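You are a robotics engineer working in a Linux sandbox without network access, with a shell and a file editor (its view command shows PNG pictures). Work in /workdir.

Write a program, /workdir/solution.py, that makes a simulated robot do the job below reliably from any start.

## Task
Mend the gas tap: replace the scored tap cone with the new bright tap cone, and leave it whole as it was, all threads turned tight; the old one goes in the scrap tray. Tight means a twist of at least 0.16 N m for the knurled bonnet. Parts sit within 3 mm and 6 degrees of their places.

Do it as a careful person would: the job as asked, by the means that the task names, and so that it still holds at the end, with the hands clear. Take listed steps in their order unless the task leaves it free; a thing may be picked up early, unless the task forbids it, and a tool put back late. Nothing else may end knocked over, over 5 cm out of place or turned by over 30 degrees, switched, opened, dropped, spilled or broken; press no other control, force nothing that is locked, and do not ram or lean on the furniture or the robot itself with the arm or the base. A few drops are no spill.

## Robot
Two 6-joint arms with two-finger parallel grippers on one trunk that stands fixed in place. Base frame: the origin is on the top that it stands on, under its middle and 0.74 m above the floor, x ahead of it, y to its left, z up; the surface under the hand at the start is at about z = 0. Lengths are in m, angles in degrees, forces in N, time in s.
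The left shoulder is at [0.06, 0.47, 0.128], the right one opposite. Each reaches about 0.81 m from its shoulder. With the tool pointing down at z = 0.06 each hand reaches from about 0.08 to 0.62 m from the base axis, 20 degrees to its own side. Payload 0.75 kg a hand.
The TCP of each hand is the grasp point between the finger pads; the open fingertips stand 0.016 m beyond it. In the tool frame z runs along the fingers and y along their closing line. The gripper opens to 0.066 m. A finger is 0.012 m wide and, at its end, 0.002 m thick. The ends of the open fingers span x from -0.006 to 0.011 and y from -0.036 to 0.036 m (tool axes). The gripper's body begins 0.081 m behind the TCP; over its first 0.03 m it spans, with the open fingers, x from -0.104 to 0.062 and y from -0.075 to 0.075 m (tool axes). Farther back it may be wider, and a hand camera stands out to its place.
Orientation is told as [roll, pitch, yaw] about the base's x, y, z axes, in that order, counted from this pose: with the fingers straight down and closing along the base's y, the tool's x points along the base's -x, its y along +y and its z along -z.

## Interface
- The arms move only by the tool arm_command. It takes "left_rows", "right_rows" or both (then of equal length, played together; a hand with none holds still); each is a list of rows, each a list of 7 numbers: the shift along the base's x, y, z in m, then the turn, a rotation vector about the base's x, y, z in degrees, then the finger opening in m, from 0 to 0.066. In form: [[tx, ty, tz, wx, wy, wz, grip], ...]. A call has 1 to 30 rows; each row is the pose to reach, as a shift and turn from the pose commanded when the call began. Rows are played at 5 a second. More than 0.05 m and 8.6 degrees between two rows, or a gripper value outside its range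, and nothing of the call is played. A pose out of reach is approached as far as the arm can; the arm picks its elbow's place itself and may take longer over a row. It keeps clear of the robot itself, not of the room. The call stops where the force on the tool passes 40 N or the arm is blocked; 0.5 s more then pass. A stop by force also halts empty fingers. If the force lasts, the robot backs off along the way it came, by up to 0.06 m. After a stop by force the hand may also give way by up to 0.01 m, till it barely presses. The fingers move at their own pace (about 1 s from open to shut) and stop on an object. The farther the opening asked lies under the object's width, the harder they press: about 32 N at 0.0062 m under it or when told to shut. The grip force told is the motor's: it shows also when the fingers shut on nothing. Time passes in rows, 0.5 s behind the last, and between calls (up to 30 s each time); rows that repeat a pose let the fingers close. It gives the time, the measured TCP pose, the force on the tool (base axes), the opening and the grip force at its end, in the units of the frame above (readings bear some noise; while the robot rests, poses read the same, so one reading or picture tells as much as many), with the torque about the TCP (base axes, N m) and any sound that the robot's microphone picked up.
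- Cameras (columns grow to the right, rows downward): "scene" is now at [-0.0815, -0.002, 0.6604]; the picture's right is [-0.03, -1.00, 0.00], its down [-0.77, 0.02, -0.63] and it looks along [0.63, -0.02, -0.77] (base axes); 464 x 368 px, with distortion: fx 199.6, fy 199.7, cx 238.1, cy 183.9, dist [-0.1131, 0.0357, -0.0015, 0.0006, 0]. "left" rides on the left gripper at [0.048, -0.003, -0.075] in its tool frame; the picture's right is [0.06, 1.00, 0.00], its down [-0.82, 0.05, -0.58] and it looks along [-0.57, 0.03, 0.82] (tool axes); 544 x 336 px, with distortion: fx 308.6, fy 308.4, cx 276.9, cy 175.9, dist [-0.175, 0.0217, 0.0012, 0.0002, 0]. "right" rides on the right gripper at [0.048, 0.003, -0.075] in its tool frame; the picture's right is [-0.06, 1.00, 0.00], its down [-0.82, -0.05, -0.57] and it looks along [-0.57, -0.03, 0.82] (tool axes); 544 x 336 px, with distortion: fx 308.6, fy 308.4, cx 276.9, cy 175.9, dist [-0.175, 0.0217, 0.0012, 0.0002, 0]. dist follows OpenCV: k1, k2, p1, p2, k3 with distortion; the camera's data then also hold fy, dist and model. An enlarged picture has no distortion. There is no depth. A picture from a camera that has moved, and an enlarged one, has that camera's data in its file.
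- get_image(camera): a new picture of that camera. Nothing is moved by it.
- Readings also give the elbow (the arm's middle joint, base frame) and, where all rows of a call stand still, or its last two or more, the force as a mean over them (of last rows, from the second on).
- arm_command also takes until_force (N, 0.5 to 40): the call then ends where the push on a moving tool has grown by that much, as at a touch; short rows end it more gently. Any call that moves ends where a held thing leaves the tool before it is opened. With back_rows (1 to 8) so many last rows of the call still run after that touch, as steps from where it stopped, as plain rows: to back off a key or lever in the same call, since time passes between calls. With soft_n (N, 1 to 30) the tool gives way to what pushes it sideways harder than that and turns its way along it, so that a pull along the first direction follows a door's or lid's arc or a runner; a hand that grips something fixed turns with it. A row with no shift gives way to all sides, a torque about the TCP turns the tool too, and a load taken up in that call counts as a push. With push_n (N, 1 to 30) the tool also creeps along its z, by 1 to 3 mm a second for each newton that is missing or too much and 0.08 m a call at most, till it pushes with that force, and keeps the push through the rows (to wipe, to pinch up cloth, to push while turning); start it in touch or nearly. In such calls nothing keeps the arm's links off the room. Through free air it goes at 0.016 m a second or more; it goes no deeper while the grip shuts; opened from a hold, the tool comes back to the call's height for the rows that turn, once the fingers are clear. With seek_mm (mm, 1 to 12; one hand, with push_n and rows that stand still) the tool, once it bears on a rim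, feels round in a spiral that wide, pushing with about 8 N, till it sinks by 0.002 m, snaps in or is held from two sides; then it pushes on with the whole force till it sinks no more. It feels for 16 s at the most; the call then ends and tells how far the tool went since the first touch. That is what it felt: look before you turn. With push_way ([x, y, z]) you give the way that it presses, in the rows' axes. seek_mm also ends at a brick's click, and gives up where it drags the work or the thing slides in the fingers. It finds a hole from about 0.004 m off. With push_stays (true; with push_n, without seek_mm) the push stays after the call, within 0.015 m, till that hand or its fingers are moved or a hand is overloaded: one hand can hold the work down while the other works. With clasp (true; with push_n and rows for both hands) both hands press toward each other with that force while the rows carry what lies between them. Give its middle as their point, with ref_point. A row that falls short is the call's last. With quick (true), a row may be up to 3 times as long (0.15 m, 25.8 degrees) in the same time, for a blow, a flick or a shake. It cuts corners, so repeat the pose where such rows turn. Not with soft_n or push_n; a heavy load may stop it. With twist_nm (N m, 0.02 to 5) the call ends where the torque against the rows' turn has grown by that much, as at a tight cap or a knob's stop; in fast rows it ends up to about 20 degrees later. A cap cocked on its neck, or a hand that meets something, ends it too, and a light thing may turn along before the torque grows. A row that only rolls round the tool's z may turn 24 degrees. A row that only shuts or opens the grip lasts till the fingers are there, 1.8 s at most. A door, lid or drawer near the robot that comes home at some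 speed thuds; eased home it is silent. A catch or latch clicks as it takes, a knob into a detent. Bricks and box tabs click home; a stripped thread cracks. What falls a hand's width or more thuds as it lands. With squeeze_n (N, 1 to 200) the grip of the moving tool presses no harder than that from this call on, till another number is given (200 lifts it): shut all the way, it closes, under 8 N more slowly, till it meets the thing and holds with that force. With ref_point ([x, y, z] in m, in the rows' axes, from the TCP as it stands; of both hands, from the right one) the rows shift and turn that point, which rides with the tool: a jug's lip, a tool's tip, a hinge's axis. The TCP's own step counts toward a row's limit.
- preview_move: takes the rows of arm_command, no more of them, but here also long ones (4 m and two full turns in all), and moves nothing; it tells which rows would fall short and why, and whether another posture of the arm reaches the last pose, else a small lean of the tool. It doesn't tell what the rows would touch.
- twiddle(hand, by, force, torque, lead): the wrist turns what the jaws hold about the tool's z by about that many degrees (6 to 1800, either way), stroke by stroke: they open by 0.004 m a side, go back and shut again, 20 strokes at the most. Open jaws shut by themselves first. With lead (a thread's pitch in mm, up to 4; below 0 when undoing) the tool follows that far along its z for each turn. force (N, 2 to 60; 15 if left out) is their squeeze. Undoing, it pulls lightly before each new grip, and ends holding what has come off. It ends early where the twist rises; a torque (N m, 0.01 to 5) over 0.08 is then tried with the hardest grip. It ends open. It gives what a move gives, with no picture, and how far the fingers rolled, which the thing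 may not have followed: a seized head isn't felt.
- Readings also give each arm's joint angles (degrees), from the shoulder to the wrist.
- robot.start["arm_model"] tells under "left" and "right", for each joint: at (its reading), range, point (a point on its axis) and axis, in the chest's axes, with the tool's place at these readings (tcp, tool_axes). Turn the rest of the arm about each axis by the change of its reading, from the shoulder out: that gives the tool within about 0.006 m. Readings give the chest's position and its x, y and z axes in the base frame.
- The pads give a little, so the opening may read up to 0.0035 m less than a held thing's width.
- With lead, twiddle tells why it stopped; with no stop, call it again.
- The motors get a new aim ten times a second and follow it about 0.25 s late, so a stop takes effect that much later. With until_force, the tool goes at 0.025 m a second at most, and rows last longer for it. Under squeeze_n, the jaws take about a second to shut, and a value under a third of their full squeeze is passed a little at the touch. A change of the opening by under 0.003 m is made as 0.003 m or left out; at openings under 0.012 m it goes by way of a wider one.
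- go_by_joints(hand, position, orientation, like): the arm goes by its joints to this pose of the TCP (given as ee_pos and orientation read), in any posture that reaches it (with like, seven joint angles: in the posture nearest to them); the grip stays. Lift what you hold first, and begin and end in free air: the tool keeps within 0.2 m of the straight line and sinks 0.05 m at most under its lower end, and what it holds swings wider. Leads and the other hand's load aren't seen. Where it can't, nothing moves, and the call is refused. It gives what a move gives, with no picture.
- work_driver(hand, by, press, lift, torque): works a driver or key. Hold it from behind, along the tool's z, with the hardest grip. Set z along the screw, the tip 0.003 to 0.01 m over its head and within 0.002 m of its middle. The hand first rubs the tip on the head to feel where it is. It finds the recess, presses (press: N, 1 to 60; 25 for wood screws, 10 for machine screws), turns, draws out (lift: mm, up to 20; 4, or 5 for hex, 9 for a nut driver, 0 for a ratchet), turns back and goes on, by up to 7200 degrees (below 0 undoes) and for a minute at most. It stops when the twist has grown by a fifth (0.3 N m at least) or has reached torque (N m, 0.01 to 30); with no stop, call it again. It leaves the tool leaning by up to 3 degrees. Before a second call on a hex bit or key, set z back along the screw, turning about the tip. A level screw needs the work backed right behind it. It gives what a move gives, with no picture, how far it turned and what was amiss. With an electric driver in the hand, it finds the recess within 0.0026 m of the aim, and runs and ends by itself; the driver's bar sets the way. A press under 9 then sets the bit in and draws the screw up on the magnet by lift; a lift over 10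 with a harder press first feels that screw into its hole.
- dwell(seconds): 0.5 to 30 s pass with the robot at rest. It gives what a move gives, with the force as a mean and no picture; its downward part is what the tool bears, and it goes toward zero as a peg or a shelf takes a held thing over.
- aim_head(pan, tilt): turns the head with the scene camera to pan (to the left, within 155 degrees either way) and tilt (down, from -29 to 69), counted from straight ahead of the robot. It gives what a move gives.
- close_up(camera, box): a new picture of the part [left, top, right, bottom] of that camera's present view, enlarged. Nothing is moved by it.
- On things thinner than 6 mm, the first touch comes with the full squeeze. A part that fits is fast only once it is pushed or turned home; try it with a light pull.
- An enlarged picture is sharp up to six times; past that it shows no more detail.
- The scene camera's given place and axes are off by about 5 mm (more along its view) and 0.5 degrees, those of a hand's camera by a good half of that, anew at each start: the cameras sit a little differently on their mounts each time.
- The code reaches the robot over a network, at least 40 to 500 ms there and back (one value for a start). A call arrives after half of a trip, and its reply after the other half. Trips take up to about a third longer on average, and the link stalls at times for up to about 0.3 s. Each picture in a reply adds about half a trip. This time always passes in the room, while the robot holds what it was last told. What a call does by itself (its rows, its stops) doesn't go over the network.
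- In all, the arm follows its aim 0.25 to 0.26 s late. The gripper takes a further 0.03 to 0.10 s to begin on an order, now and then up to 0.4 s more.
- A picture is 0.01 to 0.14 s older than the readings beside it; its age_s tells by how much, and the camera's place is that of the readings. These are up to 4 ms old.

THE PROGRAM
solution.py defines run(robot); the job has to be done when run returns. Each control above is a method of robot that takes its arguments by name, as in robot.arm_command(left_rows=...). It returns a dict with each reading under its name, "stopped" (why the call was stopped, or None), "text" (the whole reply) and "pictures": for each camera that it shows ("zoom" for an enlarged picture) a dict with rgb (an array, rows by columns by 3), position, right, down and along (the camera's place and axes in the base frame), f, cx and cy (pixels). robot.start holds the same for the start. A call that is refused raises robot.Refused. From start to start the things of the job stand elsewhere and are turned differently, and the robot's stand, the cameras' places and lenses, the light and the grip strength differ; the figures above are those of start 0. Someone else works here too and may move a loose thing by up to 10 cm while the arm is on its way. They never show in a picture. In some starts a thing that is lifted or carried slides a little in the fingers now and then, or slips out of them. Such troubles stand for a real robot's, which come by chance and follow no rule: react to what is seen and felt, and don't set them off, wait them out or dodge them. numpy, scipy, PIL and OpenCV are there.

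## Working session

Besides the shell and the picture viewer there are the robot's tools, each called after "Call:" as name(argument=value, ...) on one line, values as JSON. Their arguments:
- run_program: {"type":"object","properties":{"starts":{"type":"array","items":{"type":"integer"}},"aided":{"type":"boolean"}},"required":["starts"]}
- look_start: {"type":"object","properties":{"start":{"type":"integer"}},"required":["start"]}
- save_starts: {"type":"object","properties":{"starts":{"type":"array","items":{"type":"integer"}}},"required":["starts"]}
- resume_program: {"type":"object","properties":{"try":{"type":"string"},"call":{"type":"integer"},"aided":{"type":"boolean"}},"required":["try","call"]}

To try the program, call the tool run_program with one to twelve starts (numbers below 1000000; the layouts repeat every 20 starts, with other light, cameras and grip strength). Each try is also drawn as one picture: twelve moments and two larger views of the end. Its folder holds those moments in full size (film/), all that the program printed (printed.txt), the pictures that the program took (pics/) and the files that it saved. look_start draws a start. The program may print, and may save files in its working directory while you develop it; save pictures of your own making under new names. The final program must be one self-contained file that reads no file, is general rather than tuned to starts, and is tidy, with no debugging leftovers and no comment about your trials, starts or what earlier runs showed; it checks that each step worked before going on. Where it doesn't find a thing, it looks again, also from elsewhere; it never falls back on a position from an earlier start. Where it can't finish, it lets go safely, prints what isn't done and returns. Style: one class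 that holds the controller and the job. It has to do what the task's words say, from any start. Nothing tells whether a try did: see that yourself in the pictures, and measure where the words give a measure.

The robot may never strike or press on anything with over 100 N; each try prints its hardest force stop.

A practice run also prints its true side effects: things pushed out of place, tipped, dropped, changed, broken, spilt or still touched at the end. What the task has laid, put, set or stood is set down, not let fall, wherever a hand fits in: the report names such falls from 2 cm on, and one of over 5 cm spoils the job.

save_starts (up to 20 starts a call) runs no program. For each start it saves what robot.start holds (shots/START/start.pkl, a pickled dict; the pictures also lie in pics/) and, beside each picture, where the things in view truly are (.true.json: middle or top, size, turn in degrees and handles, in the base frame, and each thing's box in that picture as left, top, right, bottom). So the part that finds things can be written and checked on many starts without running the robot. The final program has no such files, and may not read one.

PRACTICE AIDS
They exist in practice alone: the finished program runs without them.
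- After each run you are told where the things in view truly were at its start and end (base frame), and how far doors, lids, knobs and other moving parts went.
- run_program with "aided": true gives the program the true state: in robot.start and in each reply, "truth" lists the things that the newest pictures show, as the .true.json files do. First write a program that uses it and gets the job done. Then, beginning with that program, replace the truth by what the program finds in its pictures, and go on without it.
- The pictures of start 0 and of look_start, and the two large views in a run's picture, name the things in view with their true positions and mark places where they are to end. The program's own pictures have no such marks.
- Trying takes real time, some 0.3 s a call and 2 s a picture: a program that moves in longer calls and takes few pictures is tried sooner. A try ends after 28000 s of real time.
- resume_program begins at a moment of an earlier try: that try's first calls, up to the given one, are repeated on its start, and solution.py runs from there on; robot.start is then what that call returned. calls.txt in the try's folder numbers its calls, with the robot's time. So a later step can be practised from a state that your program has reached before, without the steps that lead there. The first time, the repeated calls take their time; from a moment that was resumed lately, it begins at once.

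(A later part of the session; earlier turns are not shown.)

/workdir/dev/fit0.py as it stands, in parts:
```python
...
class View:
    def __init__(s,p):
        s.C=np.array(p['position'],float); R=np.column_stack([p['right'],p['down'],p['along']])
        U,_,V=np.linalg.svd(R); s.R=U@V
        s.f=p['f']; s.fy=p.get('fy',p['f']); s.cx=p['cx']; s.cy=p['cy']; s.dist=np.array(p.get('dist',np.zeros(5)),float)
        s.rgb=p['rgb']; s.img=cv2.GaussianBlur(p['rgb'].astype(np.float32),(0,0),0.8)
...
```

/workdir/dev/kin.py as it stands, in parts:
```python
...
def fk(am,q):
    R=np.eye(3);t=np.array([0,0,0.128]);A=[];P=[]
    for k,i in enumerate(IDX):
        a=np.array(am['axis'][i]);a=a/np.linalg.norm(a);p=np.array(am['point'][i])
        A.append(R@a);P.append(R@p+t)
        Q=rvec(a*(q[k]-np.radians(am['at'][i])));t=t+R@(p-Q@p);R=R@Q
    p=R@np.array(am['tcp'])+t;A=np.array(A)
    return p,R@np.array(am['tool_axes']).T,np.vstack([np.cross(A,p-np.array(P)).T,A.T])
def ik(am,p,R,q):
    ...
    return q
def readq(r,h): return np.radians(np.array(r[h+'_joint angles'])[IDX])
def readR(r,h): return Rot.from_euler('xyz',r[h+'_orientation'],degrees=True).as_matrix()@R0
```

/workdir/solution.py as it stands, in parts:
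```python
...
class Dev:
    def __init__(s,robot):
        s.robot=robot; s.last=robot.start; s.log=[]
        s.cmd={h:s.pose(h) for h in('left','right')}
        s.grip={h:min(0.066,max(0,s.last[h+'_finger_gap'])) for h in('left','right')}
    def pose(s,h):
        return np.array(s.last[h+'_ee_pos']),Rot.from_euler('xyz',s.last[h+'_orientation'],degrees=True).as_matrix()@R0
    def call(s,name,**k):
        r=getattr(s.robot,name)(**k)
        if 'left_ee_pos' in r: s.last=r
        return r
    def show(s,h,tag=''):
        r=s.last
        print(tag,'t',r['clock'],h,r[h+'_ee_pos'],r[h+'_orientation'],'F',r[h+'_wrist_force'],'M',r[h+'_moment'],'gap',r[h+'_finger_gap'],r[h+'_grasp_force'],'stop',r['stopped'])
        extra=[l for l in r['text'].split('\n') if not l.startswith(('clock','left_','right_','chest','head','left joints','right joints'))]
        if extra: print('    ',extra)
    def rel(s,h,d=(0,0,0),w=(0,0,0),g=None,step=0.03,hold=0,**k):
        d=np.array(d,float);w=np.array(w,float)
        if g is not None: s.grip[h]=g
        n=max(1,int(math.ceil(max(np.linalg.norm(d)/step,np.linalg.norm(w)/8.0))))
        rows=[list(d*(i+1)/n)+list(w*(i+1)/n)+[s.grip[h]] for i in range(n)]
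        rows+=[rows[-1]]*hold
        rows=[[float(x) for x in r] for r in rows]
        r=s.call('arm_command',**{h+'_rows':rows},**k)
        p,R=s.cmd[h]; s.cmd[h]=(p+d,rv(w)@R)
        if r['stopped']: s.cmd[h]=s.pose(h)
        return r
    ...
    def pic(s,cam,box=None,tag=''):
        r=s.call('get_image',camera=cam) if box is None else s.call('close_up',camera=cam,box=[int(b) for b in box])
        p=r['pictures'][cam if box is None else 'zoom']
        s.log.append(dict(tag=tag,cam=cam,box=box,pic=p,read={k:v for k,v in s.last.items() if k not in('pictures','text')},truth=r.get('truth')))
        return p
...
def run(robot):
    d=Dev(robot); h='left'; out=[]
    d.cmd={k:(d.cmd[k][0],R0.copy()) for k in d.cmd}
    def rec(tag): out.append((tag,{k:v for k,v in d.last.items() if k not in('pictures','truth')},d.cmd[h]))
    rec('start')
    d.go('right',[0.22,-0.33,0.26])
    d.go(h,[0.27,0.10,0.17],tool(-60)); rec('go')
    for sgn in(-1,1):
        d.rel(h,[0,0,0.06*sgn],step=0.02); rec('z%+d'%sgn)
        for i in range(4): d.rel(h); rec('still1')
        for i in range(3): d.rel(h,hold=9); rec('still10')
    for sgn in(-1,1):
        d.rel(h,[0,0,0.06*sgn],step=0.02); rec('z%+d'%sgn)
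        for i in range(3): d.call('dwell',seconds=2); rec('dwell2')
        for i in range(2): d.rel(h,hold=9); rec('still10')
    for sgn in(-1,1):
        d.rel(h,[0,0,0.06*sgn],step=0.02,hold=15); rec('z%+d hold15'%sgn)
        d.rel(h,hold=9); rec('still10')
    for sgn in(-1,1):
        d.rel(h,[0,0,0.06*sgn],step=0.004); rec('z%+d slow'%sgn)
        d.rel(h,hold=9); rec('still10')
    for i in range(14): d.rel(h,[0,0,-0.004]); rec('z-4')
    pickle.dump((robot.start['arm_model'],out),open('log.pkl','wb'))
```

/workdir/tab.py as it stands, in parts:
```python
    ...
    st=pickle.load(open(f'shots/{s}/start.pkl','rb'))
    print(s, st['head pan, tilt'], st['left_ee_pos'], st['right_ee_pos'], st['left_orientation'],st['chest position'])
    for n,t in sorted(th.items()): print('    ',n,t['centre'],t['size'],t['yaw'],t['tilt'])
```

```bash
mkdir -p /workdir/src; cd /workdir/src; cat > 00_head.py <<'E'
"""Mend a gas tap: strip it, change the cone and build it up again."""
import math
from types import SimpleNamespace

import cv2
import numpy as np
from scipy.spatial.transform import Rotation

MM = 1e-3
UP = np.array([0.0, 0.0, 1.0])
TOOL_DOWN = np.diag([-1.0, 1.0, -1.0])
JOINTS = [0, 1, 3, 4, 5, 6]
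OPEN = 0.066

# How far each joint stays behind its aim through friction, and how stiff the big ones are.
JOINT_PLAY = np.radians([0.08, 1.0, 0.6, 0.1, 0.35, 0.15])
JOINT_STIFFNESS = np.array([150.0, 66.0, 85.0])

# Spread of an arm's unknown errors: joint zeros, camera shift, camera turn, place of its foot.
ARM_SPREAD = np.r_[np.radians([1.5, 1.0, 1.0, 3.0, 3.0, 3.0]), [3 * MM, 2.5 * MM, 4 * MM],
                   np.radians([0.3] * 3), [8 * MM] * 2]
# What these leave unexplained in a single view: shift and turn of the tool.
VIEW_SPREAD = np.r_[[0.3 * MM] * 3, np.radians([0.05] * 3)]

# Colour mixes that grow outward across an edge; ANY takes a change of any kind.
ANY = (0.0, 0.0, 0.0)
BRIGHTER = (0.5, 0.5, 0.5)
DARKER = (-0.5, -0.5, -0.5)
GREENER = (-1.0, 2.0, -1.0)

PLATE = (50 * MM, 75 * MM, 8 * MM)
E
cat > 10_geom.py <<'E'


def turn(vector):
    """Rotation matrix of a rotation vector in radians."""
    return cv2.Rodrigues(np.asarray(vector, float))[0]


def turn_vector(matrix):
    return Rotation.from_matrix(matrix).as_rotvec()


def unit(vector):
    vector = np.asarray(vector, float)
    return vector / np.maximum(np.linalg.norm(vector, axis=-1, keepdims=True), 1e-12)


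def tool_axes(yaw, lean=0.0):
    """Fingers down, the camera looking along yaw, the fingertips leaning that way (radians)."""
    return turn(UP * yaw) @ turn([0.0, -lean, 0.0]) @ TOOL_DOWN


def make_view(picture):
    left, _, right = np.linalg.svd(np.column_stack([picture[k] for k in ("right", "down", "along")]))
    return SimpleNamespace(
        origin=np.array(picture["position"], float), axes=left @ right,
        focal=np.array([picture["f"], picture.get("fy", picture["f"])], float),
        centre=np.array([picture["cx"], picture["cy"]], float),
        dist=np.array(picture.get("dist", np.zeros(5)), float),
        image=cv2.GaussianBlur(np.asarray(picture["rgb"], np.float32), (0, 0), 0.8),
        size=np.array(picture["rgb"].shape[1::-1]))


def project(view, points, pose=None):
    origin, axes = pose or (view.origin, view.axes)
    local = (np.asarray(points) - origin) @ axes
    depth = np.maximum(local[..., 2], 1e-3)
    x, y = local[..., 0] / depth, local[..., 1] / depth
    k1, k2, p1, p2, k3 = view.dist
    r2 = np.minimum(x * x + y * y, 2.5)
    gain = 1 + r2 * (k1 + r2 * (k2 + r2 * k3))
    bent = np.stack([x * gain + 2 * p1 * x * y + p2 * (r2 + 2 * x * x),
                     y * gain + p1 * (r2 + 2 * y * y) + 2 * p2 * x * y], -1)
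    return view.centre + view.focal * bent


def rays(view, pixels):
    pixels = np.asarray(pixels, float)
    flat = ((pixels - view.centre) / view.focal).reshape(-1, 1, 2)
    flat = cv2.undistortPoints(flat, np.eye(3), view.dist).reshape(pixels.shape)
    return unit(np.concatenate([flat, np.ones_like(flat[..., :1])], -1) @ view.axes.T)


def on_level(view, pixels, height):
    """Where the rays through these pixels meet a level plane."""
    way = rays(view, pixels)
    return view.origin + way * (height - view.origin[2]) / np.minimum(way[..., 2:], -1e-3)


def in_picture(view, pixels, margin=0):
    return ((pixels >= margin) & (pixels <= view.size - 1 - margin)).all(-1)


def sample(image, pixels):
    flat = np.float32(pixels).reshape(-1, 2)
    rows = np.resize(flat, (len(flat) // 1000 + 1, 1000, 2))
    values = cv2.remap(image, rows, None, cv2.INTER_LINEAR, borderMode=cv2.BORDER_REPLICATE)
    return values.reshape((-1,) + image.shape[2:])[:len(flat)].reshape(pixels.shape[:-1] + image.shape[2:])


# An edge model is an array [n, 4, 3]: point, tangent, outward direction and colour mix.

def edge_points(points, tangents, outward, colour):
    return np.stack(np.broadcast_arrays(points, tangents, np.asarray(outward, float), np.asarray(colour, float)), 1)


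def edge_line(start, end, outward, colour, count):
    start, end = np.asarray(start, float), np.asarray(end, float)
    share = (np.arange(count)[:, None] + 0.5) / count
    return edge_points(start + share * (end - start), unit(end - start), outward, colour)


def edge_circle(centre, radius, colour, count):
    angle = np.arange(count) * 2 * math.pi / count
    outward = np.c_[np.cos(angle), np.sin(angle), np.zeros(count)]
    return edge_points(np.asarray(centre) + radius * outward, np.cross(UP, outward), outward, colour)


def placed(edges, origin, axes):
    edges = edges.copy()
    edges[:, :3] = edges[:, :3] @ axes.T
    edges[:, 0] += origin
    return edges


def behind_box(eye, points, low, high):
    way = points - eye
    way = np.where(np.abs(way) < 1e-9, 1e-9, way)
    a, b = (np.asarray(low) - eye) / way, (np.asarray(high) - eye) / way
    enter, leave = np.minimum(a, b).max(1), np.maximum(a, b).min(1)
    return (enter < leave) & (enter < 0.995) & (leave > 0)


def edge_normals(view, edges, pose):
    pixels = project(view, edges[:, 0], pose)
    along = unit(project(view, edges[:, 0] + 1e-4 * edges[:, 1], pose) - pixels)
    normals = np.c_[-along[:, 1], along[:, 0]]
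    outward = project(view, edges[:, 0] + 1e-4 * edges[:, 2], pose) - pixels
    return pixels, normals * np.where((outward * normals).sum(1) < 0, -1, 1)[:, None]


def edge_strength(step, colours):
    """How well colour steps [..., n, 3] agree with the colour mixes [n, 3] of their edges."""
    return np.where(colours.any(-1), (step * colours).sum(-1), np.linalg.norm(step, axis=-1))


def find_edges(view, pixels, normals, colours, reach):
    """Offsets along the normals to the best edge within reach, and whether there is one."""
    offsets = np.arange(-reach - 1.5, reach + 1.6, 0.5)
    profile = sample(view.image, pixels + offsets[:, None, None] * normals)
    strength = edge_strength(profile[2:] - profile[:-2], colours)
    offsets, middle = offsets[2:-2], strength[1:-1]
    peaks = np.where((middle >= strength[:-2]) & (middle >= strength[2:]), np.maximum(middle, 0), 0)
    best = np.argmax(np.sqrt(peaks) * np.exp(-0.5 * (offsets / reach) ** 2)[:, None], 0)
    column = np.arange(len(pixels))
    before, peak, after = (strength[best + k, column] for k in range(3))
    fine = 0.25 * (before - after) / np.minimum(before - 2 * peak + after, -1e-6)
    return offsets[best] + np.clip(fine, -0.5, 0.5), peaks[best, column] > 2.5


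def align(view, edges_at, pose_at, start, information, reaches):
    """Fit a model's edges to a picture.

    For a parameter vector, pose_at gives the camera's pose in the model's frame; edges_at gives
    the edges that show from such a pose. start and information are the prior.
    """
    state = np.array(start, float)
    for reach in reaches:
        pose = pose_at(state)
        edges = edges_at(pose)
        pixels, normals = edge_normals(view, edges, pose)
        shown = in_picture(view, pixels, 3)
        if shown.sum() < 8:
            return SimpleNamespace(state=state, information=information, support=0.0, count=0, pose=pose)
        edges, pixels, normals = edges[shown], pixels[shown], normals[shown]
        offsets, found = find_edges(view, pixels, normals, edges[:, 3], reach)
        slopes = np.column_stack([((project(view, edges[:, 0], pose_at(state + step)) - pixels) * normals).sum(1)
                                  for step in 1e-5 * np.eye(len(state))]) / 1e-5
        change = np.zeros(len(state))
        for width in (reach, reach / 2, reach / 3, reach / 4, reach / 4):
            misses = offsets - slopes @ change
            weights = found / (1 + (misses / width) ** 2) ** 2 / max(1.0, reach / 2) ** 2
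            total = information + slopes.T @ (weights[:, None] * slopes)
            change = np.linalg.solve(total, slopes.T @ (weights * offsets) + information @ (start - state))
        state = state + change
    good = found & (np.abs(offsets - slopes @ change) < 1.0)
    return SimpleNamespace(state=state, information=total, support=good.mean(), count=int(good.sum()),
                           pose=pose_at(state), edges=edges, good=good)


def best_shift(view, edges, pose, shifts, width):
    """Scores of the model shifted by each of these vectors: how much of it lies on edges."""
    _, normals = edge_normals(view, edges, pose)
    pixels = project(view, edges[None, :, 0] + shifts[:, None], pose)
    step = sample(view.image, pixels + width * normals) - sample(view.image, pixels - width * normals)
    return (np.tanh(edge_strength(step, edges[:, 3]) / 40) * in_picture(view, pixels)).mean(1)


def grid(*spans, step):
    axes = [np.arange(-round(span / step), round(span / step) + 1) * step for span in spans]
    return np.stack(np.meshgrid(*axes, indexing="ij"), -1).reshape(-1, len(spans))


def finger_edges():
    """Outline of the open fingers in the tool frame."""
    edges = []
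    for side in (-1, 1):
        mirror = MM * np.array([1, side, 1])
        edges += [edge_line(mirror * (7.0, 32.6, 16), mirror * (0.1, 32.6, 16), UP, BRIGHTER, 8),
                  edge_line(mirror * (-1.35, 32.6, 16), mirror * (-16.8, 36.5, -31.6), (-1, 0, 0), BRIGHTER, 14),
                  edge_line(mirror * (8.43, 34.6, 16), mirror * (14.76, 46.0, -13.4), (1, 0, 1), BRIGHTER, 14)]
    return np.concatenate(edges)


def behind_fingers(view, pixels, gap):
    """Whether the fingers, at this opening, cover these pixels of a hand camera's view."""
    covered = np.zeros(len(pixels), bool)
    corners = MM * np.array([(10, -1.5, 17), (-3, -1.5, 17), (10, 3.5, 17), (-19, 2, -32), (24, 2, -40),
                             (22, 20, -30), (-19, 30, -32), (22, 45, -45)]) + (0, gap / 2, 0)
    for side in (-1, 1):
        hull = cv2.convexHull(np.float32(project(view, corners * (1, side, 1), view.in_tool)))
        covered |= np.array([cv2.pointPolygonTest(hull, (float(u), float(v)), False) >= 0 for u, v in pixels], bool)
    return covered
E
cat > 20_arm.py <<'E'


class TapRepair:
    """The controller of both arms and the job."""

    def __init__(self, robot):
        self.robot = robot
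        self.reading = robot.start
        self.arms = {side: self.make_arm(side) for side in ("left", "right")}
        self.tap = None
        self.tap_axes = np.eye(3)

    # ---------------------------------------------------------------- kinematics

    def make_arm(self, side):
        model = self.robot.start["arm_model"][side]
        chest = np.array(self.reading["chest position"])
        chest_axes = np.array(self.reading["chest axes"]).T

        def rows(key):
            return np.array([model[key][k] for k in JOINTS], float)

        return SimpleNamespace(
            side=side, zero=np.radians(rows("at")), limits=np.radians(rows("range")),
            points=chest + rows("point") @ chest_axes.T, axes=unit(rows("axis") @ chest_axes.T),
            tcp=chest + chest_axes @ model["tcp"],
            tool=Rotation.from_matrix(chest_axes @ np.array(model["tool_axes"]).T).as_matrix(),
            errors=np.zeros(len(ARM_SPREAD)), certainty=np.diag(ARM_SPREAD ** -2.0),
            lead=np.zeros(6), grip=float(np.clip(self.reading[side + "_finger_gap"], 0, OPEN)), held=None)

    def forward(self, arm, joints):
        """Place, axes and Jacobian of the tool at these joint angles."""
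        rotation, shift, axes, points = np.eye(3), np.zeros(3), [], []
        for axis, point, angle in zip(arm.axes, arm.points, joints - arm.zero):
            axes.append(rotation @ axis)
            points.append(rotation @ point + shift)
            step = turn(axis * angle)
            shift = shift + rotation @ (point - step @ point)
            rotation = rotation @ step
        place = rotation @ arm.tcp + shift
        return place, rotation @ arm.tool, np.vstack([np.cross(axes, place - points).T, np.transpose(axes)])

    def inverse(self, arm, place, axes, joints):
        """Joint angles for a tool pose, near the given ones, and by how much they miss it."""
        for _ in range(40):
            now, now_axes, jacobian = self.forward(arm, joints)
            miss = np.r_[place - now, turn_vector(axes @ now_axes.T)]
            if np.abs(miss).max() < 1e-6:
                break
            step = np.linalg.solve(jacobian.T @ jacobian + 1e-6 * np.eye(6), jacobian.T @ miss)
            joints = np.clip(joints + step * min(1.0, 0.3 / np.abs(step).max()), *arm.limits.T)
        return joints, np.linalg.norm(miss)

    def read_pose(self, arm):
        axes = Rotation.from_euler("xyz", self.reading[arm.side + "_orientation"], degrees=True).as_matrix()
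        return np.array(self.reading[arm.side + "_ee_pos"]), axes @ TOOL_DOWN

    def joints(self, arm):
        """The joint readings, sharpened by the reading of the pose."""
        told = np.radians(np.array(self.reading[arm.side + "_joint angles"])[JOINTS])
        return self.inverse(arm, *self.read_pose(arm), told)[0]

    def true_pose(self, arm, joints=None, errors=None):
        errors = arm.errors if errors is None else errors
        place, axes, _ = self.forward(arm, (self.joints(arm) if joints is None else joints) + errors[:6])
        return place + np.r_[errors[12:14], 0.0], axes

    def joints_for(self, arm, place, axes, near):
        joints, miss = self.inverse(arm, place - np.r_[arm.errors[12:14], 0.0], axes, near + arm.errors[:6])
        return joints - arm.errors[:6], miss

    # ---------------------------------------------------------------- moving

    def call(self, control, **arguments):
        reply = getattr(self.robot, control)(**arguments)
        if "left_ee_pos" in reply:
            self.reading = reply
        return reply

    def force(self, arm):
        return np.array(self.reading[arm.side + "_wrist_force"])

    def gap(self, arm):
        return self.reading[arm.side + "_finger_gap"]

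    def felt_lead(self, arm):
        """How far the aims lie ahead of the joints, told by the motors' effort."""
        place, axes, jacobian = self.forward(arm, self.joints(arm))
        force = self.force(arm)
        torques = jacobian.T @ np.r_[force, np.cross(arm.points[4] - arm.tcp, 0 * force) + np.cross(-0.2 * axes[:, 2], force)]
        return np.r_[-torques[:3] / JOINT_STIFFNESS, 0.0, 0.0, 0.0]

    def follow(self, arm, poses, **options):
        """Play true tool poses as rows, aiming ahead of each joint by its friction."""
        begin = joints = self.joints(arm)
        lead = arm.lead
        aim, aim_axes, _ = self.forward(arm, joints + lead)
        rows = []
        for place, axes in poses:
            goal, miss = self.joints_for(arm, place, axes, joints)
            if miss > 5 * MM:
                raise RuntimeError(f"a place is out of the {arm.side} arm's reach")
            share = np.tanh((goal - joints) / (0.15 * JOINT_PLAY))
            lead = lead + np.abs(share) * (np.sign(share) * JOINT_PLAY - lead)
            joints = goal
            row, row_axes, _ = self.forward(arm, joints + lead)
            rows.append(np.r_[row - aim, np.degrees(turn_vector(row_axes @ aim_axes.T)), arm.grip].tolist())
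        reply = self.call("arm_command", **{arm.side + "_rows": rows}, **options)
        if reply["stopped"]:
            arm.lead = self.felt_lead(arm)
        else:
            arm.lead = np.clip(joints + lead - self.joints(arm), -JOINT_PLAY, JOINT_PLAY)
        return reply["stopped"]

    def move(self, arm, *stations, step=0.025):
        """Go in straight lines through these (place, axes) stations."""
        place, axes = self.true_pose(arm)
        poses = []
        for goal, goal_axes in stations:
            shift, swing = goal - place, turn_vector(goal_axes @ axes.T)
            count = max(1, math.ceil(np.linalg.norm(shift) / step), math.ceil(np.linalg.norm(swing) / 0.09))
            poses += [(place + shift * k / count, turn(swing * k / count) @ axes) for k in range(1, count + 1)]
            place, axes = goal, goal_axes
        for first in range(0, len(poses), 28):
            stopped = self.follow(arm, poses[first:first + 28])
            if stopped:
                return stopped
        return None

    def set_grip(self, arm, opening, **options):
        arm.grip = float(np.clip(opening, 0, OPEN))
        return self.call("arm_command", **{arm.side + "_rows": [[0.0] * 6 + [arm.grip]] * 2}, **options)

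    # ---------------------------------------------------------------- hand cameras

    def camera_in_tool(self, view, errors):
        origin, axes = view.told_in_tool
        return origin + errors[6:9], turn(errors[9:12]) @ axes

    def camera_pose(self, arm, view, errors):
        place, axes = self.true_pose(arm, view.joints, errors)
        origin, camera_axes = self.camera_in_tool(view, errors)
        return place + axes @ origin, axes @ camera_axes

    def place_view(self, arm, view):
        view.in_tool = self.camera_in_tool(view, arm.errors)
        view.origin, view.axes = self.camera_pose(arm, view, arm.errors)
        return view

    def look(self, arm, box=None):
        """A picture from the arm's camera, with the camera's true pose."""
        if box is None:
            view = make_view(self.call("get_image", camera=arm.side)["pictures"][arm.side])
        else:
            view = make_view(self.call("close_up", camera=arm.side, box=box)["pictures"]["zoom"])
        view.joints, view.gap = self.joints(arm), self.gap(arm)
        place, axes = self.read_pose(arm)
        view.told_in_tool = axes.T @ (view.origin - place), axes.T @ view.axes
        return self.place_view(arm, view)

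    def calibrate_fingers(self, arm, view):
        """Learn from the open fingers where the camera sits on the hand."""
        edges, shifts = finger_edges(), grid(9 * MM, 7 * MM, 12 * MM, step=MM)
        guess = arm.errors.copy()
        guess[6:9] -= shifts[np.argmax(best_shift(view, edges, view.in_tool, shifts, 3))]
        rough = align(view, lambda pose: edges, lambda errors: self.camera_in_tool(view, errors),
                      guess, arm.certainty, (4, 3))
        fit = align(view, lambda pose: edges, lambda errors: self.camera_in_tool(view, errors),
                    rough.state, arm.certainty, (2, 2))
        if fit.support > 0.8:
            arm.errors, arm.certainty = fit.state, fit.information
        return fit

    def tap_hides(self, eye, points):
        return (behind_box(eye, points, (-22 * MM, -22 * MM, 0.03), (22 * MM, 22 * MM, self.stack_top + 3 * MM))
                | behind_box(eye, points, (-50 * MM, -30 * MM, 9 * MM), (50 * MM, 30 * MM, 42 * MM))
                | behind_box(eye, points, (-15 * MM, -64 * MM, 9 * MM), (15 * MM, 64 * MM, 42 * MM)))

    stack_top = 0.138

    def plate_edges(self, eye):
        """The edges of the tap's plate that show from this place, in the tap's frame."""
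        half, edges = np.array(PLATE) * (1, 1, 0), []
        for outward in np.array([(1, 0, 0), (-1, 0, 0), (0, 1, 0), (0, -1, 0)], float):
            middle, side = outward * half, np.cross(UP, outward) * half
            middle[2] = 0.0 if (eye - middle) @ outward > 0 else PLATE[2]
            edges.append(edge_line(middle - side, middle + side, outward, GREENER, round(np.linalg.norm(side) / (2 * MM))))
        for x, y in ((1, 1), (1, -1), (-1, 1), (-1, -1)):
            edges.append(edge_circle((41 * MM * x, 66 * MM * y, PLATE[2] + 0.8 * MM), 4.5 * MM, BRIGHTER, 10))
        edges = np.concatenate(edges)
        return edges[~self.tap_hides(eye, edges[:, 0])]

    def in_tap(self, pose):
        return self.tap_axes.T @ (pose[0] - self.tap), self.tap_axes.T @ pose[1]

    def plate_votes(self, view, pose, reach):
        """For each shift of the picture within reach, how well its colours fit the plate and its clamp."""
        red, green, blue = np.moveaxis(view.image, 2, 0) + 5
        mat = np.float32((green > 1.25 * red) & (green > 1.05 * blue))
        clamp = np.float32((blue > 1.5 * red) & (blue > 1.3 * green))
        grey = (1 - mat) * (1 - clamp) * (red < 1.2 * green)
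        around = grid(66 * MM, 90 * MM, 0, step=4 * MM) + 4 * MM * UP
        around = around[~self.tap_hides(pose[0], around)]
        inside = (np.abs(around[:, :2]) < PLATE[:2]).all(1)
        jaws = np.concatenate([grid(2 * MM, 20 * MM, 0, step=2 * MM) + (30 * MM * side, 0, 30 * MM) for side in (-1, 1)])
        votes = 0
        for points, fits, weight in ((around[inside], grey - mat, 1), (around[~inside], mat - grey, 1), (jaws, clamp, 2)):
            pixels = np.round(project(view, points, pose)).astype(int)
            pixels = pixels[in_picture(view, pixels)]
            marks = np.zeros(mat.shape, np.float32)
            np.add.at(marks, (pixels[:, 1], pixels[:, 0]), weight)
            votes = votes + cv2.matchTemplate(np.pad(np.float32(fits), reach), marks, cv2.TM_CCORR)
        return votes

    def calibrate_arm(self, arm, view, search=False):
        """Learn the arm's errors from a view of the plate."""
        count = len(arm.errors)
        start = np.r_[arm.errors, np.zeros(6)]
        information = np.diag(np.r_[np.zeros(count), VIEW_SPREAD ** -2.0])
        information[:count, :count] = arm.certainty
        place = self.true_pose(arm, view.joints)[0]

        def pose_at(state):
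            origin, axes = self.camera_pose(arm, view, state[:count])
            swing = turn(state[-3:])
            return self.in_tap((place + swing @ (origin - place) + state[-6:-3], swing @ axes))

        def edges_at(pose):
            edges = self.plate_edges(pose[0])
            return edges[~behind_fingers(view, project(view, edges[:, 0], pose), view.gap)]

        if search:
            origin, axes = pose_at(start)
            tries = []
            for roll in np.radians([-6, -3, 0, 3, 6]):
                pose = origin, turn(UP * roll) @ axes
                _, score, _, spot = cv2.minMaxLoc(self.plate_votes(view, pose, 50))
                tries.append((score, pose, np.array(spot) - 50))
            _, pose, shift = max(tries, key=lambda entry: entry[0])
            corners = np.array(PLATE) * [(1, 1, 1), (1, -1, 1), (-1, 1, 1), (-1, -1, 1)]
            seen = project(view, corners, pose) + shift
            slopes = np.column_stack([(project(view, corners, pose_at(start + step)) - project(view, corners, (origin, axes))).ravel()
                                      for step in 1e-5 * np.eye(len(start))]) / 1e-5
            misses = (seen - project(view, corners, (origin, axes))).ravel()
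            start = start + np.linalg.solve(information + slopes.T @ slopes / 9, slopes.T @ misses / 9)
        fit = align(view, edges_at, pose_at, start, information, (8, 8, 6, 4, 3, 2, 2) if search else (6, 4, 3, 2, 2))
        if fit.support > 0.6 and fit.count > 40:
            arm.errors = fit.state[:count]
            arm.certainty = np.linalg.inv(np.linalg.inv(fit.information)[:count, :count])
            self.place_view(arm, view)
        return fit
E
cat > ../dev/rec.py <<'E'


# ---- development only
import pickle, sys, traceback
np.set_printoptions(suppress=True, linewidth=200, precision=2)
class Rec:
    def __init__(s, robot):
        s.r = robot; s.start = robot.start; s.Refused = robot.Refused; s.log = [('start', {}, s.strip(robot.start))]
    def strip(s, r):
        r = dict(r); r['pictures'] = {k: {a: b for a, b in p.items() if a != 'rgb'} for k, p in r['pictures'].items()}; return r
    def __getattr__(s, name):
        def f(**k):
            r = getattr(s.r, name)(**k); s.log.append((name, k, s.strip(r))); return r
        return f
LOG = []
def log(*a): LOG.append(' '.join(str(x) for x in a))
def truth(job, name, r=None):
    for t in (r or job.reading).get('truth', []):
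        if t['name'] == name and 'centre' in t: return np.array(t['centre'])
def show(job, arm, tag=''):
    r = job.reading; h = arm.side; p, R = job.true_pose(arm)
    extra = [l for l in r['text'].split('\n') if not l.startswith(('clock', 'left_', 'right_', 'chest', 'head', 'left joints', 'right joints'))]
    log(tag, 't', r['clock'], 'p-tap', (p - job.tap) * 1e3, 'z', np.degrees(R[:2, 2]), 'F', r[h + '_wrist_force'], 'M', r[h + '_moment'], 'gap', r[h + '_finger_gap'], r[h + '_grasp_force'], r['stopped'] or '', extra or '')
def run(robot):
    rec = Rec(robot)
    try: experiment(rec)
    except Exception: log(traceback.format_exc()); print(traceback.format_exc()[-600:])
    finally:
        if not getattr(robot, 'replay', False):
            pickle.dump(rec.log, open('calls.pkl', 'wb')); open('log.txt', 'w').write('\n'.join(LOG) + '\n')
def setup(robot, side=None):
    job = TapRepair(robot); job.tap = truth(job, 'tap knob') * [1, 1, 0]
    side = side or ('left' if job.tap[1] >= 0 else 'right')
    for a in job.arms.values():
        s = 1 if a.side == 'left' else -1
        job.move(a, (np.array([0.22, 0.3 * s, 0.26]), tool_axes(0)))
    arm = job.arms[side]; d = job.tap - arm.points[1]; yaw = math.atan2(d[1], d[0]); s = 1 if side == 'left' else -1
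    job.move(arm, (np.array([0.2, 0.28 * s, 0.22]), tool_axes(yaw)))
    f = job.calibrate_fingers(arm, job.look(arm)); log('fingers', f.support, arm.errors[6:9] * 1e3)
    for k, (dy, back, z) in enumerate([(0, .09, .2), (50, .08, .19), (-30, .08, .19), (0, .09, .13), (0, .05, .18)]):
        y = yaw + s * math.radians(dy)
        job.move(arm, (job.tap - back * np.array([math.cos(y), math.sin(y), 0]) + z * UP, tool_axes(y)))
        v = job.look(arm); p0 = job.true_pose(arm)[0]; f = job.calibrate_arm(arm, v, k == 0)
        log('cal', round(f.support, 2), f.count, 'dp', (job.true_pose(arm)[0] - p0) * 1e3, 'dq', np.degrees(arm.errors[:6]), arm.errors[6:9] * 1e3, arm.errors[12:] * 1e3, 'view', f.state[-6:-3] * 1e3, np.degrees(f.state[-3:]))
    return job, arm, yaw
E
cat > ../dev/e4.py <<'E'
def experiment(robot):
    job, arm, yaw = setup(robot)
    R = tool_axes(yaw); rng = np.random.default_rng(0)
    for k in range(5):
        goal = job.tap + [rng.uniform(-.1, -.06), rng.uniform(0, .1) * np.sign(job.tap[1] + 1e-9), rng.uniform(.06, .16)]
        def err(tag):
            p, A = job.true_pose(arm); log(tag, TOOL_DOWN @ R.T @ (p - g) * 1e3, np.degrees(turn_vector(A @ R.T)), 'lead', np.degrees(arm.lead), 'felt', np.degrees(job.felt_lead(arm))[:3])
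        g = goal + 0.04 * UP; job.move(arm, (g, R)); err('far')
        for dz in (.02, .012, .008, .004, 0, 0, 0):
            g = goal + dz * UP; job.move(arm, (g, R), step=0.01); err('  dz%.0f' % (dz * 1e3))
        g = goal + 0.05 * UP; job.move(arm, (g, R), step=0.01); err('up')
E
cat > ../mk.sh <<'E'
#!/bin/bash
cd /workdir; cat src/*.py dev/rec.py "$@" > solution.py; python3 -m py_compile solution.py
E
chmod +x ../mk.sh; ../mk.sh dev/e4.py
```

```text
(no output)
```

Call:
run_program(starts=[0,1], aided=true)

```text
start 0: the program ran to its end; ended at 84 s after 59 calls; force stops 0; side effects: none; picture: runs/007_start0/film.png
truly, at the start (base frame, m): bright tap cone middle [0.42, 0.033, 0.024], turned -86.0 degrees; knurled bonnet middle [0.33, 0.05, 0.079], turned -90.0 degrees; tap knob middle [0.33, 0.05, 0.127], turned -90.0 degrees; scrap tray top [0.313, -0.21, 0.006], turned -57.0 degrees; scrap tray middle [0.313, -0.21, 0.018], turned -57.0 degrees; leaflet middle [0.564, 0.106, 0.133], turned -92.0 degrees
truly, at the end (base frame, m): bright tap cone middle [0.42, 0.033, 0.024], turned -86.0 degrees; knurled bonnet middle [0.33, 0.05, 0.079], turned -90.0 degrees; tap knob middle [0.33, 0.05, 0.127], turned -90.0 degrees; scrap tray top [0.313, -0.21, 0.006], turned -57.0 degrees; scrap tray middle [0.313, -0.21, 0.018], turned -57.0 degrees; leaflet middle [0.564, 0.106, 0.133], turned -92.0 degrees

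start 1: the program ran to its end; ended at 65 s after 59 calls; force stops 0; side effects: none; picture: runs/007_start1/film.png
truly, at the start (base frame, m): bright tap cone middle [0.51, -0.07, 0.024], turned -59.0 degrees; knurled bonnet middle [0.38, -0.1, 0.079], turned -90.0 degrees; tap knob middle [0.38, -0.1, 0.127], turned -90.0 degrees; scrap tray top [0.401, -0.329, 0.006], turned -80.0 degrees; scrap tray middle [0.401, -0.329, 0.018], turned -80.0 degrees; leaflet middle [0.663, -0.11, 0.133], turned -87.0 degrees
truly, at the end (base frame, m): bright tap cone middle [0.51, -0.07, 0.024], turned -59.0 degrees; knurled bonnet middle [0.38, -0.1, 0.079], turned -90.0 degrees; tap knob middle [0.38, -0.1, 0.127], turned -90.0 degrees; scrap tray top [0.401, -0.329, 0.006], turned -80.0 degrees; scrap tray middle [0.401, -0.329, 0.018], turned -80.0 degrees; leaflet middle [0.663, -0.11, 0.133], turned -87.0 degrees
```

```bash
cd /workdir; cat runs/007_start0/log.txt | head -34;  cat runs/007_start1/log.txt | head -24
```

```text
cat: runs/007_start0/log.txt: No such file or directory
cat: runs/007_start1/log.txt: No such file or directory
```

```bash
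cd /workdir; ls runs runs/*7_start0 runs/*8_start0; cat > last.sh <<'E'
#!/bin/bash
# last.sh START -> newest run folder of that start
ls -d /workdir/runs/*_start$1 | sort | tail -1
E
chmod +x last.sh
```

```text
runs:
002_start1
003_start0
004_start0
005_start10
005_start16
005_start2
005_start9
006_start9
007_start0
007_start1

runs/007_start0:
calls.txt
film
film.png
pics
printed.txt
solution.pyls: cannot access 'runs/*8_start0': No such file or directory
```

```bash
cd /workdir; sed -i "s/if not getattr(robot, 'replay', False):/if type(robot).__name__ != 'Replay':/" dev/rec.py; ./mk.sh dev/e4.py
```

```text
(no output)
```

Call:
run_program(starts=[0,1], aided=true)

```text
start 0: the program ran to its end; ended at 84 s after 59 calls; force stops 0; side effects: none; picture: runs/008_start0/film.png
truly, at the start (base frame, m): bright tap cone middle [0.42, 0.033, 0.024], turned -86.0 degrees; knurled bonnet middle [0.33, 0.05, 0.079], turned -90.0 degrees; tap knob middle [0.33, 0.05, 0.127], turned -90.0 degrees; scrap tray top [0.313, -0.21, 0.006], turned -57.0 degrees; scrap tray middle [0.313, -0.21, 0.018], turned -57.0 degrees; leaflet middle [0.564, 0.106, 0.133], turned -92.0 degrees
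truly, at the end (base frame, m): bright tap cone middle [0.42, 0.033, 0.024], turned -86.0 degrees; knurled bonnet middle [0.33, 0.05, 0.079], turned -90.0 degrees; tap knob middle [0.33, 0.05, 0.127], turned -90.0 degrees; scrap tray top [0.313, -0.21, 0.006], turned -57.0 degrees; scrap tray middle [0.313, -0.21, 0.018], turned -57.0 degrees; leaflet middle [0.564, 0.106, 0.133], turned -92.0 degrees

start 1: the program ran to its end; ended at 65 s after 59 calls; force stops 0; side effects: none; picture: runs/008_start1/film.png
truly, at the start (base frame, m): bright tap cone middle [0.51, -0.07, 0.024], turned -59.0 degrees; knurled bonnet middle [0.38, -0.1, 0.079], turned -90.0 degrees; tap knob middle [0.38, -0.1, 0.127], turned -90.0 degrees; scrap tray top [0.401, -0.329, 0.006], turned -80.0 degrees; scrap tray middle [0.401, -0.329, 0.018], turned -80.0 degrees; leaflet middle [0.663, -0.11, 0.133], turned -87.0 degrees
truly, at the end (base frame, m): bright tap cone middle [0.51, -0.07, 0.024], turned -59.0 degrees; knurled bonnet middle [0.38, -0.1, 0.079], turned -90.0 degrees; tap knob middle [0.38, -0.1, 0.127], turned -90.0 degrees; scrap tray top [0.401, -0.329, 0.006], turned -80.0 degrees; scrap tray middle [0.401, -0.329, 0.018], turned -80.0 degrees; leaflet middle [0.663, -0.11, 0.133], turned -87.0 degrees
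```

```bash
cd /workdir; head -33 $(./last.sh 0)/log.txt;  head -24 $(./last.sh 1)/log.txt
```

```text
fingers 0.9722222222222222 [-1.15  0.88  4.7 ]
cal 1.0 115 dp [2.52 2.5  0.33] dq [-0.21 -0.   -0.05 -1.13  0.6   2.81] [-1.15  0.85  4.69] [-1.   -2.05] view [-0. -0.  0.] [ 0. -0.  0.]
cal 0.93 126 dp [-1.78  0.57 -1.09] dq [ 0.07  0.21 -0.16 -1.29  0.09  3.07] [-1.2   0.82  4.65] [-2.3  1.4] view [-0.03 -0.03 -0.04] [-0.  0. -0.]
cal 0.99 91 dp [ 0.06 -0.31 -0.  ] dq [ 0.18  0.09  0.02 -1.26  0.03  3.17] [-1.21  0.74  4.64] [-1.16  1.21] view [ 0.06 -0.07 -0.01] [-0.   -0.01  0.  ]
cal 0.97 108 dp [-0.21 -0.06 -0.03] dq [ 0.14  0.05  0.08 -1.29 -0.01  3.14] [-1.21  0.7   4.63] [-1.56  0.79] view [-0.04  0.02 -0.01] [0. 0. 0.]
cal 1.0 96 dp [-0.1  -0.02 -0.16] dq [ 0.24  0.06  0.09 -1.31 -0.04  3.24] [-1.19  0.73  4.65] [-1.15  1.2 ] view [-0.01 -0.12 -0.08] [-0.01  0.   -0.  ]
far [-2.29  0.9   0.25] [-0.06 -0.22  0.08] lead [ 0.08  1.   -0.19  0.1   0.04  0.02] felt [-0.02  0.64  0.67]
  dz20 [-2.44 -0.44 -2.64] [ 0.1 -0.1  0. ] lead [-0.07  1.   -0.28  0.1   0.27 -0.15] felt [-0.05  1.06  0.69]
  dz12 [-0.15 -1.85 -1.26] [-0.14  0.12 -0.12] lead [-0.08  0.94 -0.6  -0.08 -0.06 -0.13] felt [-0.11  1.02  0.06]
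  dz8 [-2.4   0.03 -3.76] [0.12 0.28 0.06] lead [-0.02  0.99 -0.2  -0.1   0.19  0.15] felt [0.01 1.19 0.79]
  dz4 [-0.75  1.09 -2.54] [ 0.01 -0.12  0.05] lead [ 0.08  0.99 -0.6   0.02  0.24  0.13] felt [ 0.16  1.49 -0.21]
  dz0 [ 1.49  0.33 -0.95] [-0.27 -0.05  0.04] lead [ 0.08  0.83 -0.53  0.02  0.06  0.03] felt [ 0.    1.1  -0.76]
  dz0 [ 0.91  0.35 -0.95] [-0.09  0.05  0.04] lead [ 0.08 -0.83  0.3  -0.1   0.35  0.15] felt [ 0.03 -0.48  0.33]
  dz0 [-1.54  0.05 -2.73] [ 0.35  0.08 -0.06] lead [ 0.02 -1.    0.22 -0.    0.35  0.11] felt [ 0.02 -1.38  0.07]
up [ 1.89 -1.5  -4.25] [ 0.52 -0.02 -0.37] lead [-0.08 -1.   -0.07  0.1   0.26 -0.09] felt [ 0.16 -1.77 -1.  ]
far [ 3.74 -1.82  6.3 ] [-0.34 -0.32 -0.14] lead [-0.08 -1.    0.6   0.1  -0.35 -0.15] felt [ 0.03 -2.05  0.16]
  dz20 [-2.19  1.9  -1.82] [0.07 0.38 0.45] lead [ 0.08  0.81 -0.05 -0.1  -0.16 -0.13] felt [-0.05  0.24  0.82]
  dz12 [-3.42  1.25  0.  ] [0.21 0.13 0.12] lead [ 0.08  1.   -0.03 -0.1  -0.35  0.1 ] felt [0.02 0.71 0.67]
  dz8 [-1.09 -0.5   0.11] [ 0.17 -0.01  0.01] lead [-0.06  1.   -0.42 -0.01 -0.35 -0.02] felt [-0.03  1.09  0.15]
  dz4 [-3.39 -0.71 -2.7 ] [ 0.42  0.37 -0.01] lead [-0.08  1.   -0.12 -0.04 -0.32 -0.15] felt [-0.01  0.75  0.73]
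  dz0 [-1.55 -0.25 -1.5 ] [ 0.25  0.27 -0.03] lead [-0.07  0.99 -0.6  -0.1  -0.35 -0.08] felt [ 0.02  0.97 -0.43]
  dz0 [ 0.05  0.73 -1.09] [ 0.17  0.   -0.03] lead [ 0.08  0.73 -0.6  -0.02 -0.33  0.15] felt [ 0.03  0.99 -0.68]
  dz0 [ 0.66  0.57 -0.49] [-0.   -0.1  -0.03] lead [ 0.08 -0.64 -0.56  0.1  -0.02  0.15] felt [ 0.08 -0.67 -0.92]
up [ 0.17 -0.69 -3.3 ] [0.62 0.22 0.18] lead [-0.06 -1.   -0.56  0.1   0.19 -0.15] felt [ 0.14 -1.72 -0.89]
far [-2.06 -2.3   1.19] [-0.05  0.09 -0.09] lead [-0.08  1.    0.29 -0.01 -0.35 -0.15] felt [-0.05  1.28  0.92]
  dz20 [-1.53  0.8  -1.6 ] [-0.05  0.12 -0.28] lead [ 0.08  1.    0.01 -0.1   0.03  0.15] felt [0.04 1.   0.62]
  dz12 [-2.33  1.62 -2.9 ] [ 0.11  0.23 -0.11] lead [ 0.08  1.   -0.18 -0.1   0.07  0.15] felt [-0.1   1.25  0.94]
  dz8 [-0.6   0.97 -3.38] [0.37 0.15 0.38] lead [ 0.08  0.67 -0.6  -0.05 -0.2  -0.14] felt [ 0.1   0.48 -0.4 ]
  dz4 [-1.27  0.08 -2.57] [ 0.25 -0.03  0.16] lead [ 0.01 -0.32  0.14  0.1  -0.05 -0.15] felt [-0.15 -0.25  0.75]
  dz0 [-0.33 -1.04 -0.7 ] [-0.34 -0.01  0.14] lead [-0.08  1.   -0.16 -0.06  0.17 -0.15] felt [-0.11  0.77  0.65]
  dz0 [-1.42 -0.69 -2.79] [0.19 0.28 0.05] lead [-0.08  0.89 -0.6  -0.1   0.35 -0.15] felt [ 0.04  0.68 -0.99]
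  dz0 [0.38 0.79 0.13] [ 0.3  -0.11 -0.34] lead [-0.08 -0.5  -0.32  0.1   0.04  0.1 ] felt [-0.06 -0.46 -0.87]
up [ 1.43  0.71 -2.49] [ 0.28 -0.07 -0.15] lead [-0.06 -1.   -0.44  0.1   0.35  0.15] felt [ 0.04 -1.76 -1.02]
fingers 0.9583333333333334 [-1.97  0.18 -1.1 ]
cal 1.0 111 dp [-4.24  3.12  2.69] dq [-0.39 -0.25 -0.15  2.47  0.03  0.93] [-1.97  0.16 -1.1 ] [ 0.07 -0.88] view [ 0. -0.  0.] [ 0.  0. -0.]
cal 1.0 147 dp [-0.54 -1.5  -1.64] dq [-0.72 -0.04 -0.14  2.61 -0.55  0.51] [-1.82  0.19 -0.98] [-3.41 -3.13] view [ 0.03 -0.07 -0.08] [-0.   -0.   -0.01]
cal 1.0 92 dp [0.47 0.23 0.13] dq [-0.54 -0.15 -0.01  2.71 -0.57  0.68] [-1.85  0.24 -1.  ] [-1.35 -3.73] view [0.09 0.03 0.01] [ 0.   -0.01 -0.01]
cal 0.97 102 dp [-0.42 -0.27 -0.12] dq [-0.55 -0.27  0.17  2.68 -0.74  0.64] [-1.84  0.29 -0.99] [-1.7  -3.65] view [-0.02 -0.06  0.04] [-0.01 -0.    0.  ]
cal 0.98 89 dp [-0.05  0.03 -0.11] dq [-0.55 -0.22  0.13  2.66 -0.73  0.65] [-1.82  0.29 -0.98] [-1.9  -3.75] view [ 0.    0.01 -0.07] [-0.  0. -0.]
far [-2.02  0.54 -1.01] [-0.29  0.09 -0.16] lead [-0.06  1.    0.23  0.1  -0.35 -0.15] felt [0.08 0.47 0.47]
  dz20 [-2.63  0.83 -0.97] [-0.19  0.19 -0.22] lead [-0.08  1.    0.07  0.05 -0.3  -0.15] felt [-0.09  0.71  0.75]
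  dz12 [-2.32  0.31 -2.04] [-0.22  0.43  0.13] lead [-0.04  0.98  0.19 -0.1  -0.35  0.11] felt [-0.1   1.02  0.91]
  dz8 [ 0.65 -0.63  0.76] [ 0.19 -0.18  0.19] lead [ 0.08  1.   -0.1  -0.07 -0.19  0.15] felt [0.02 1.05 0.85]
  dz4 [-3.   -0.07 -2.28] [-0.43  0.19  0.07] lead [ 0.01  1.    0.03  0.1  -0.29  0.11] felt [-0.04  0.8   0.73]
  dz0 [-0.75  0.33 -1.94] [-0.14  0.06  0.14] lead [-0.08  0.88 -0.6   0.1  -0.16 -0.09] felt [-0.07  0.79 -0.27]
  dz0 [-1.88 -0.75 -1.46] [-0.44  0.33 -0.14] lead [ 0.   -0.51 -0.6   0.09  0.04  0.09] felt [ 0.08 -0.86 -0.83]
  dz0 [ 0.94 -0.23 -0.72] [ 0.08  0.02 -0.16] lead [ 0.08 -1.   -0.47 -0.08 -0.25 -0.15] felt [ 0.12 -1.44 -0.76]
up [ 0.91 -0.18 -0.99] [-0.2   0.17  0.02] lead [ 0.08 -1.   -0.23 -0.1   0.1  -0.07] felt [ 0.03 -1.45 -0.89]
far [2.58 0.93 2.65] [ 0.01 -0.28 -0.01] lead [-0.08 -1.    0.6   0.1  -0.06 -0.15] felt [-0.11 -1.36  0.5 ]
  dz20 [-2.38 -0.8   0.04] [-0.24  0.01  0.01] lead [-0.05  1.    0.21  0.1  -0.35 -0.14] felt [-0.09  0.28  0.64]
  dz12 [-1.51 -0.13  0.09] [-0.21  0.36 -0.05] lead [ 0.08  1.    0.57 -0.06 -0.35  0.09] felt [-0.    0.65  0.63]
  dz8 [-0.57 -0.03 -0.3 ] [ 0.09  0.1  -0.11] lead [ 0.08  1.    0.42 -0.1  -0.25  0.15] felt [-0.07  0.46  0.51]
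  dz4 [-0.76 -0.32 -0.24] [-0.1  -0.14  0.16] lead [ 0.03  1.    0.38  0.08 -0.26  0.15] felt [0.01 1.03 0.85]
  dz0 [-0.96 -0.26 -1.95] [-0.26 -0.02  0.23] lead [-0.08  0.97  0.26  0.1  -0.17  0.15] felt [0.09 0.71 0.85]
  dz0 [-0.89  0.03 -0.99] [-0.16  0.42 -0.16] lead [ 0.04  0.4  -0.6  -0.1   0.13  0.15] felt [ 0.11  0.07 -0.66]
  dz0 [ 0.38 -0.09 -0.47] [ 0.14  0.16 -0.27] lead [ 0.08 -0.64 -0.59 -0.1  -0.26  0.07] felt [ 0.   -0.47 -0.52]
up [ 0.51 -0.3  -0.47] [-0.21 -0.11  0.36] lead [ 0.02 -1.   -0.49  0.1   0.3   0.14] felt [ 0.12 -1.73 -1.  ]
```

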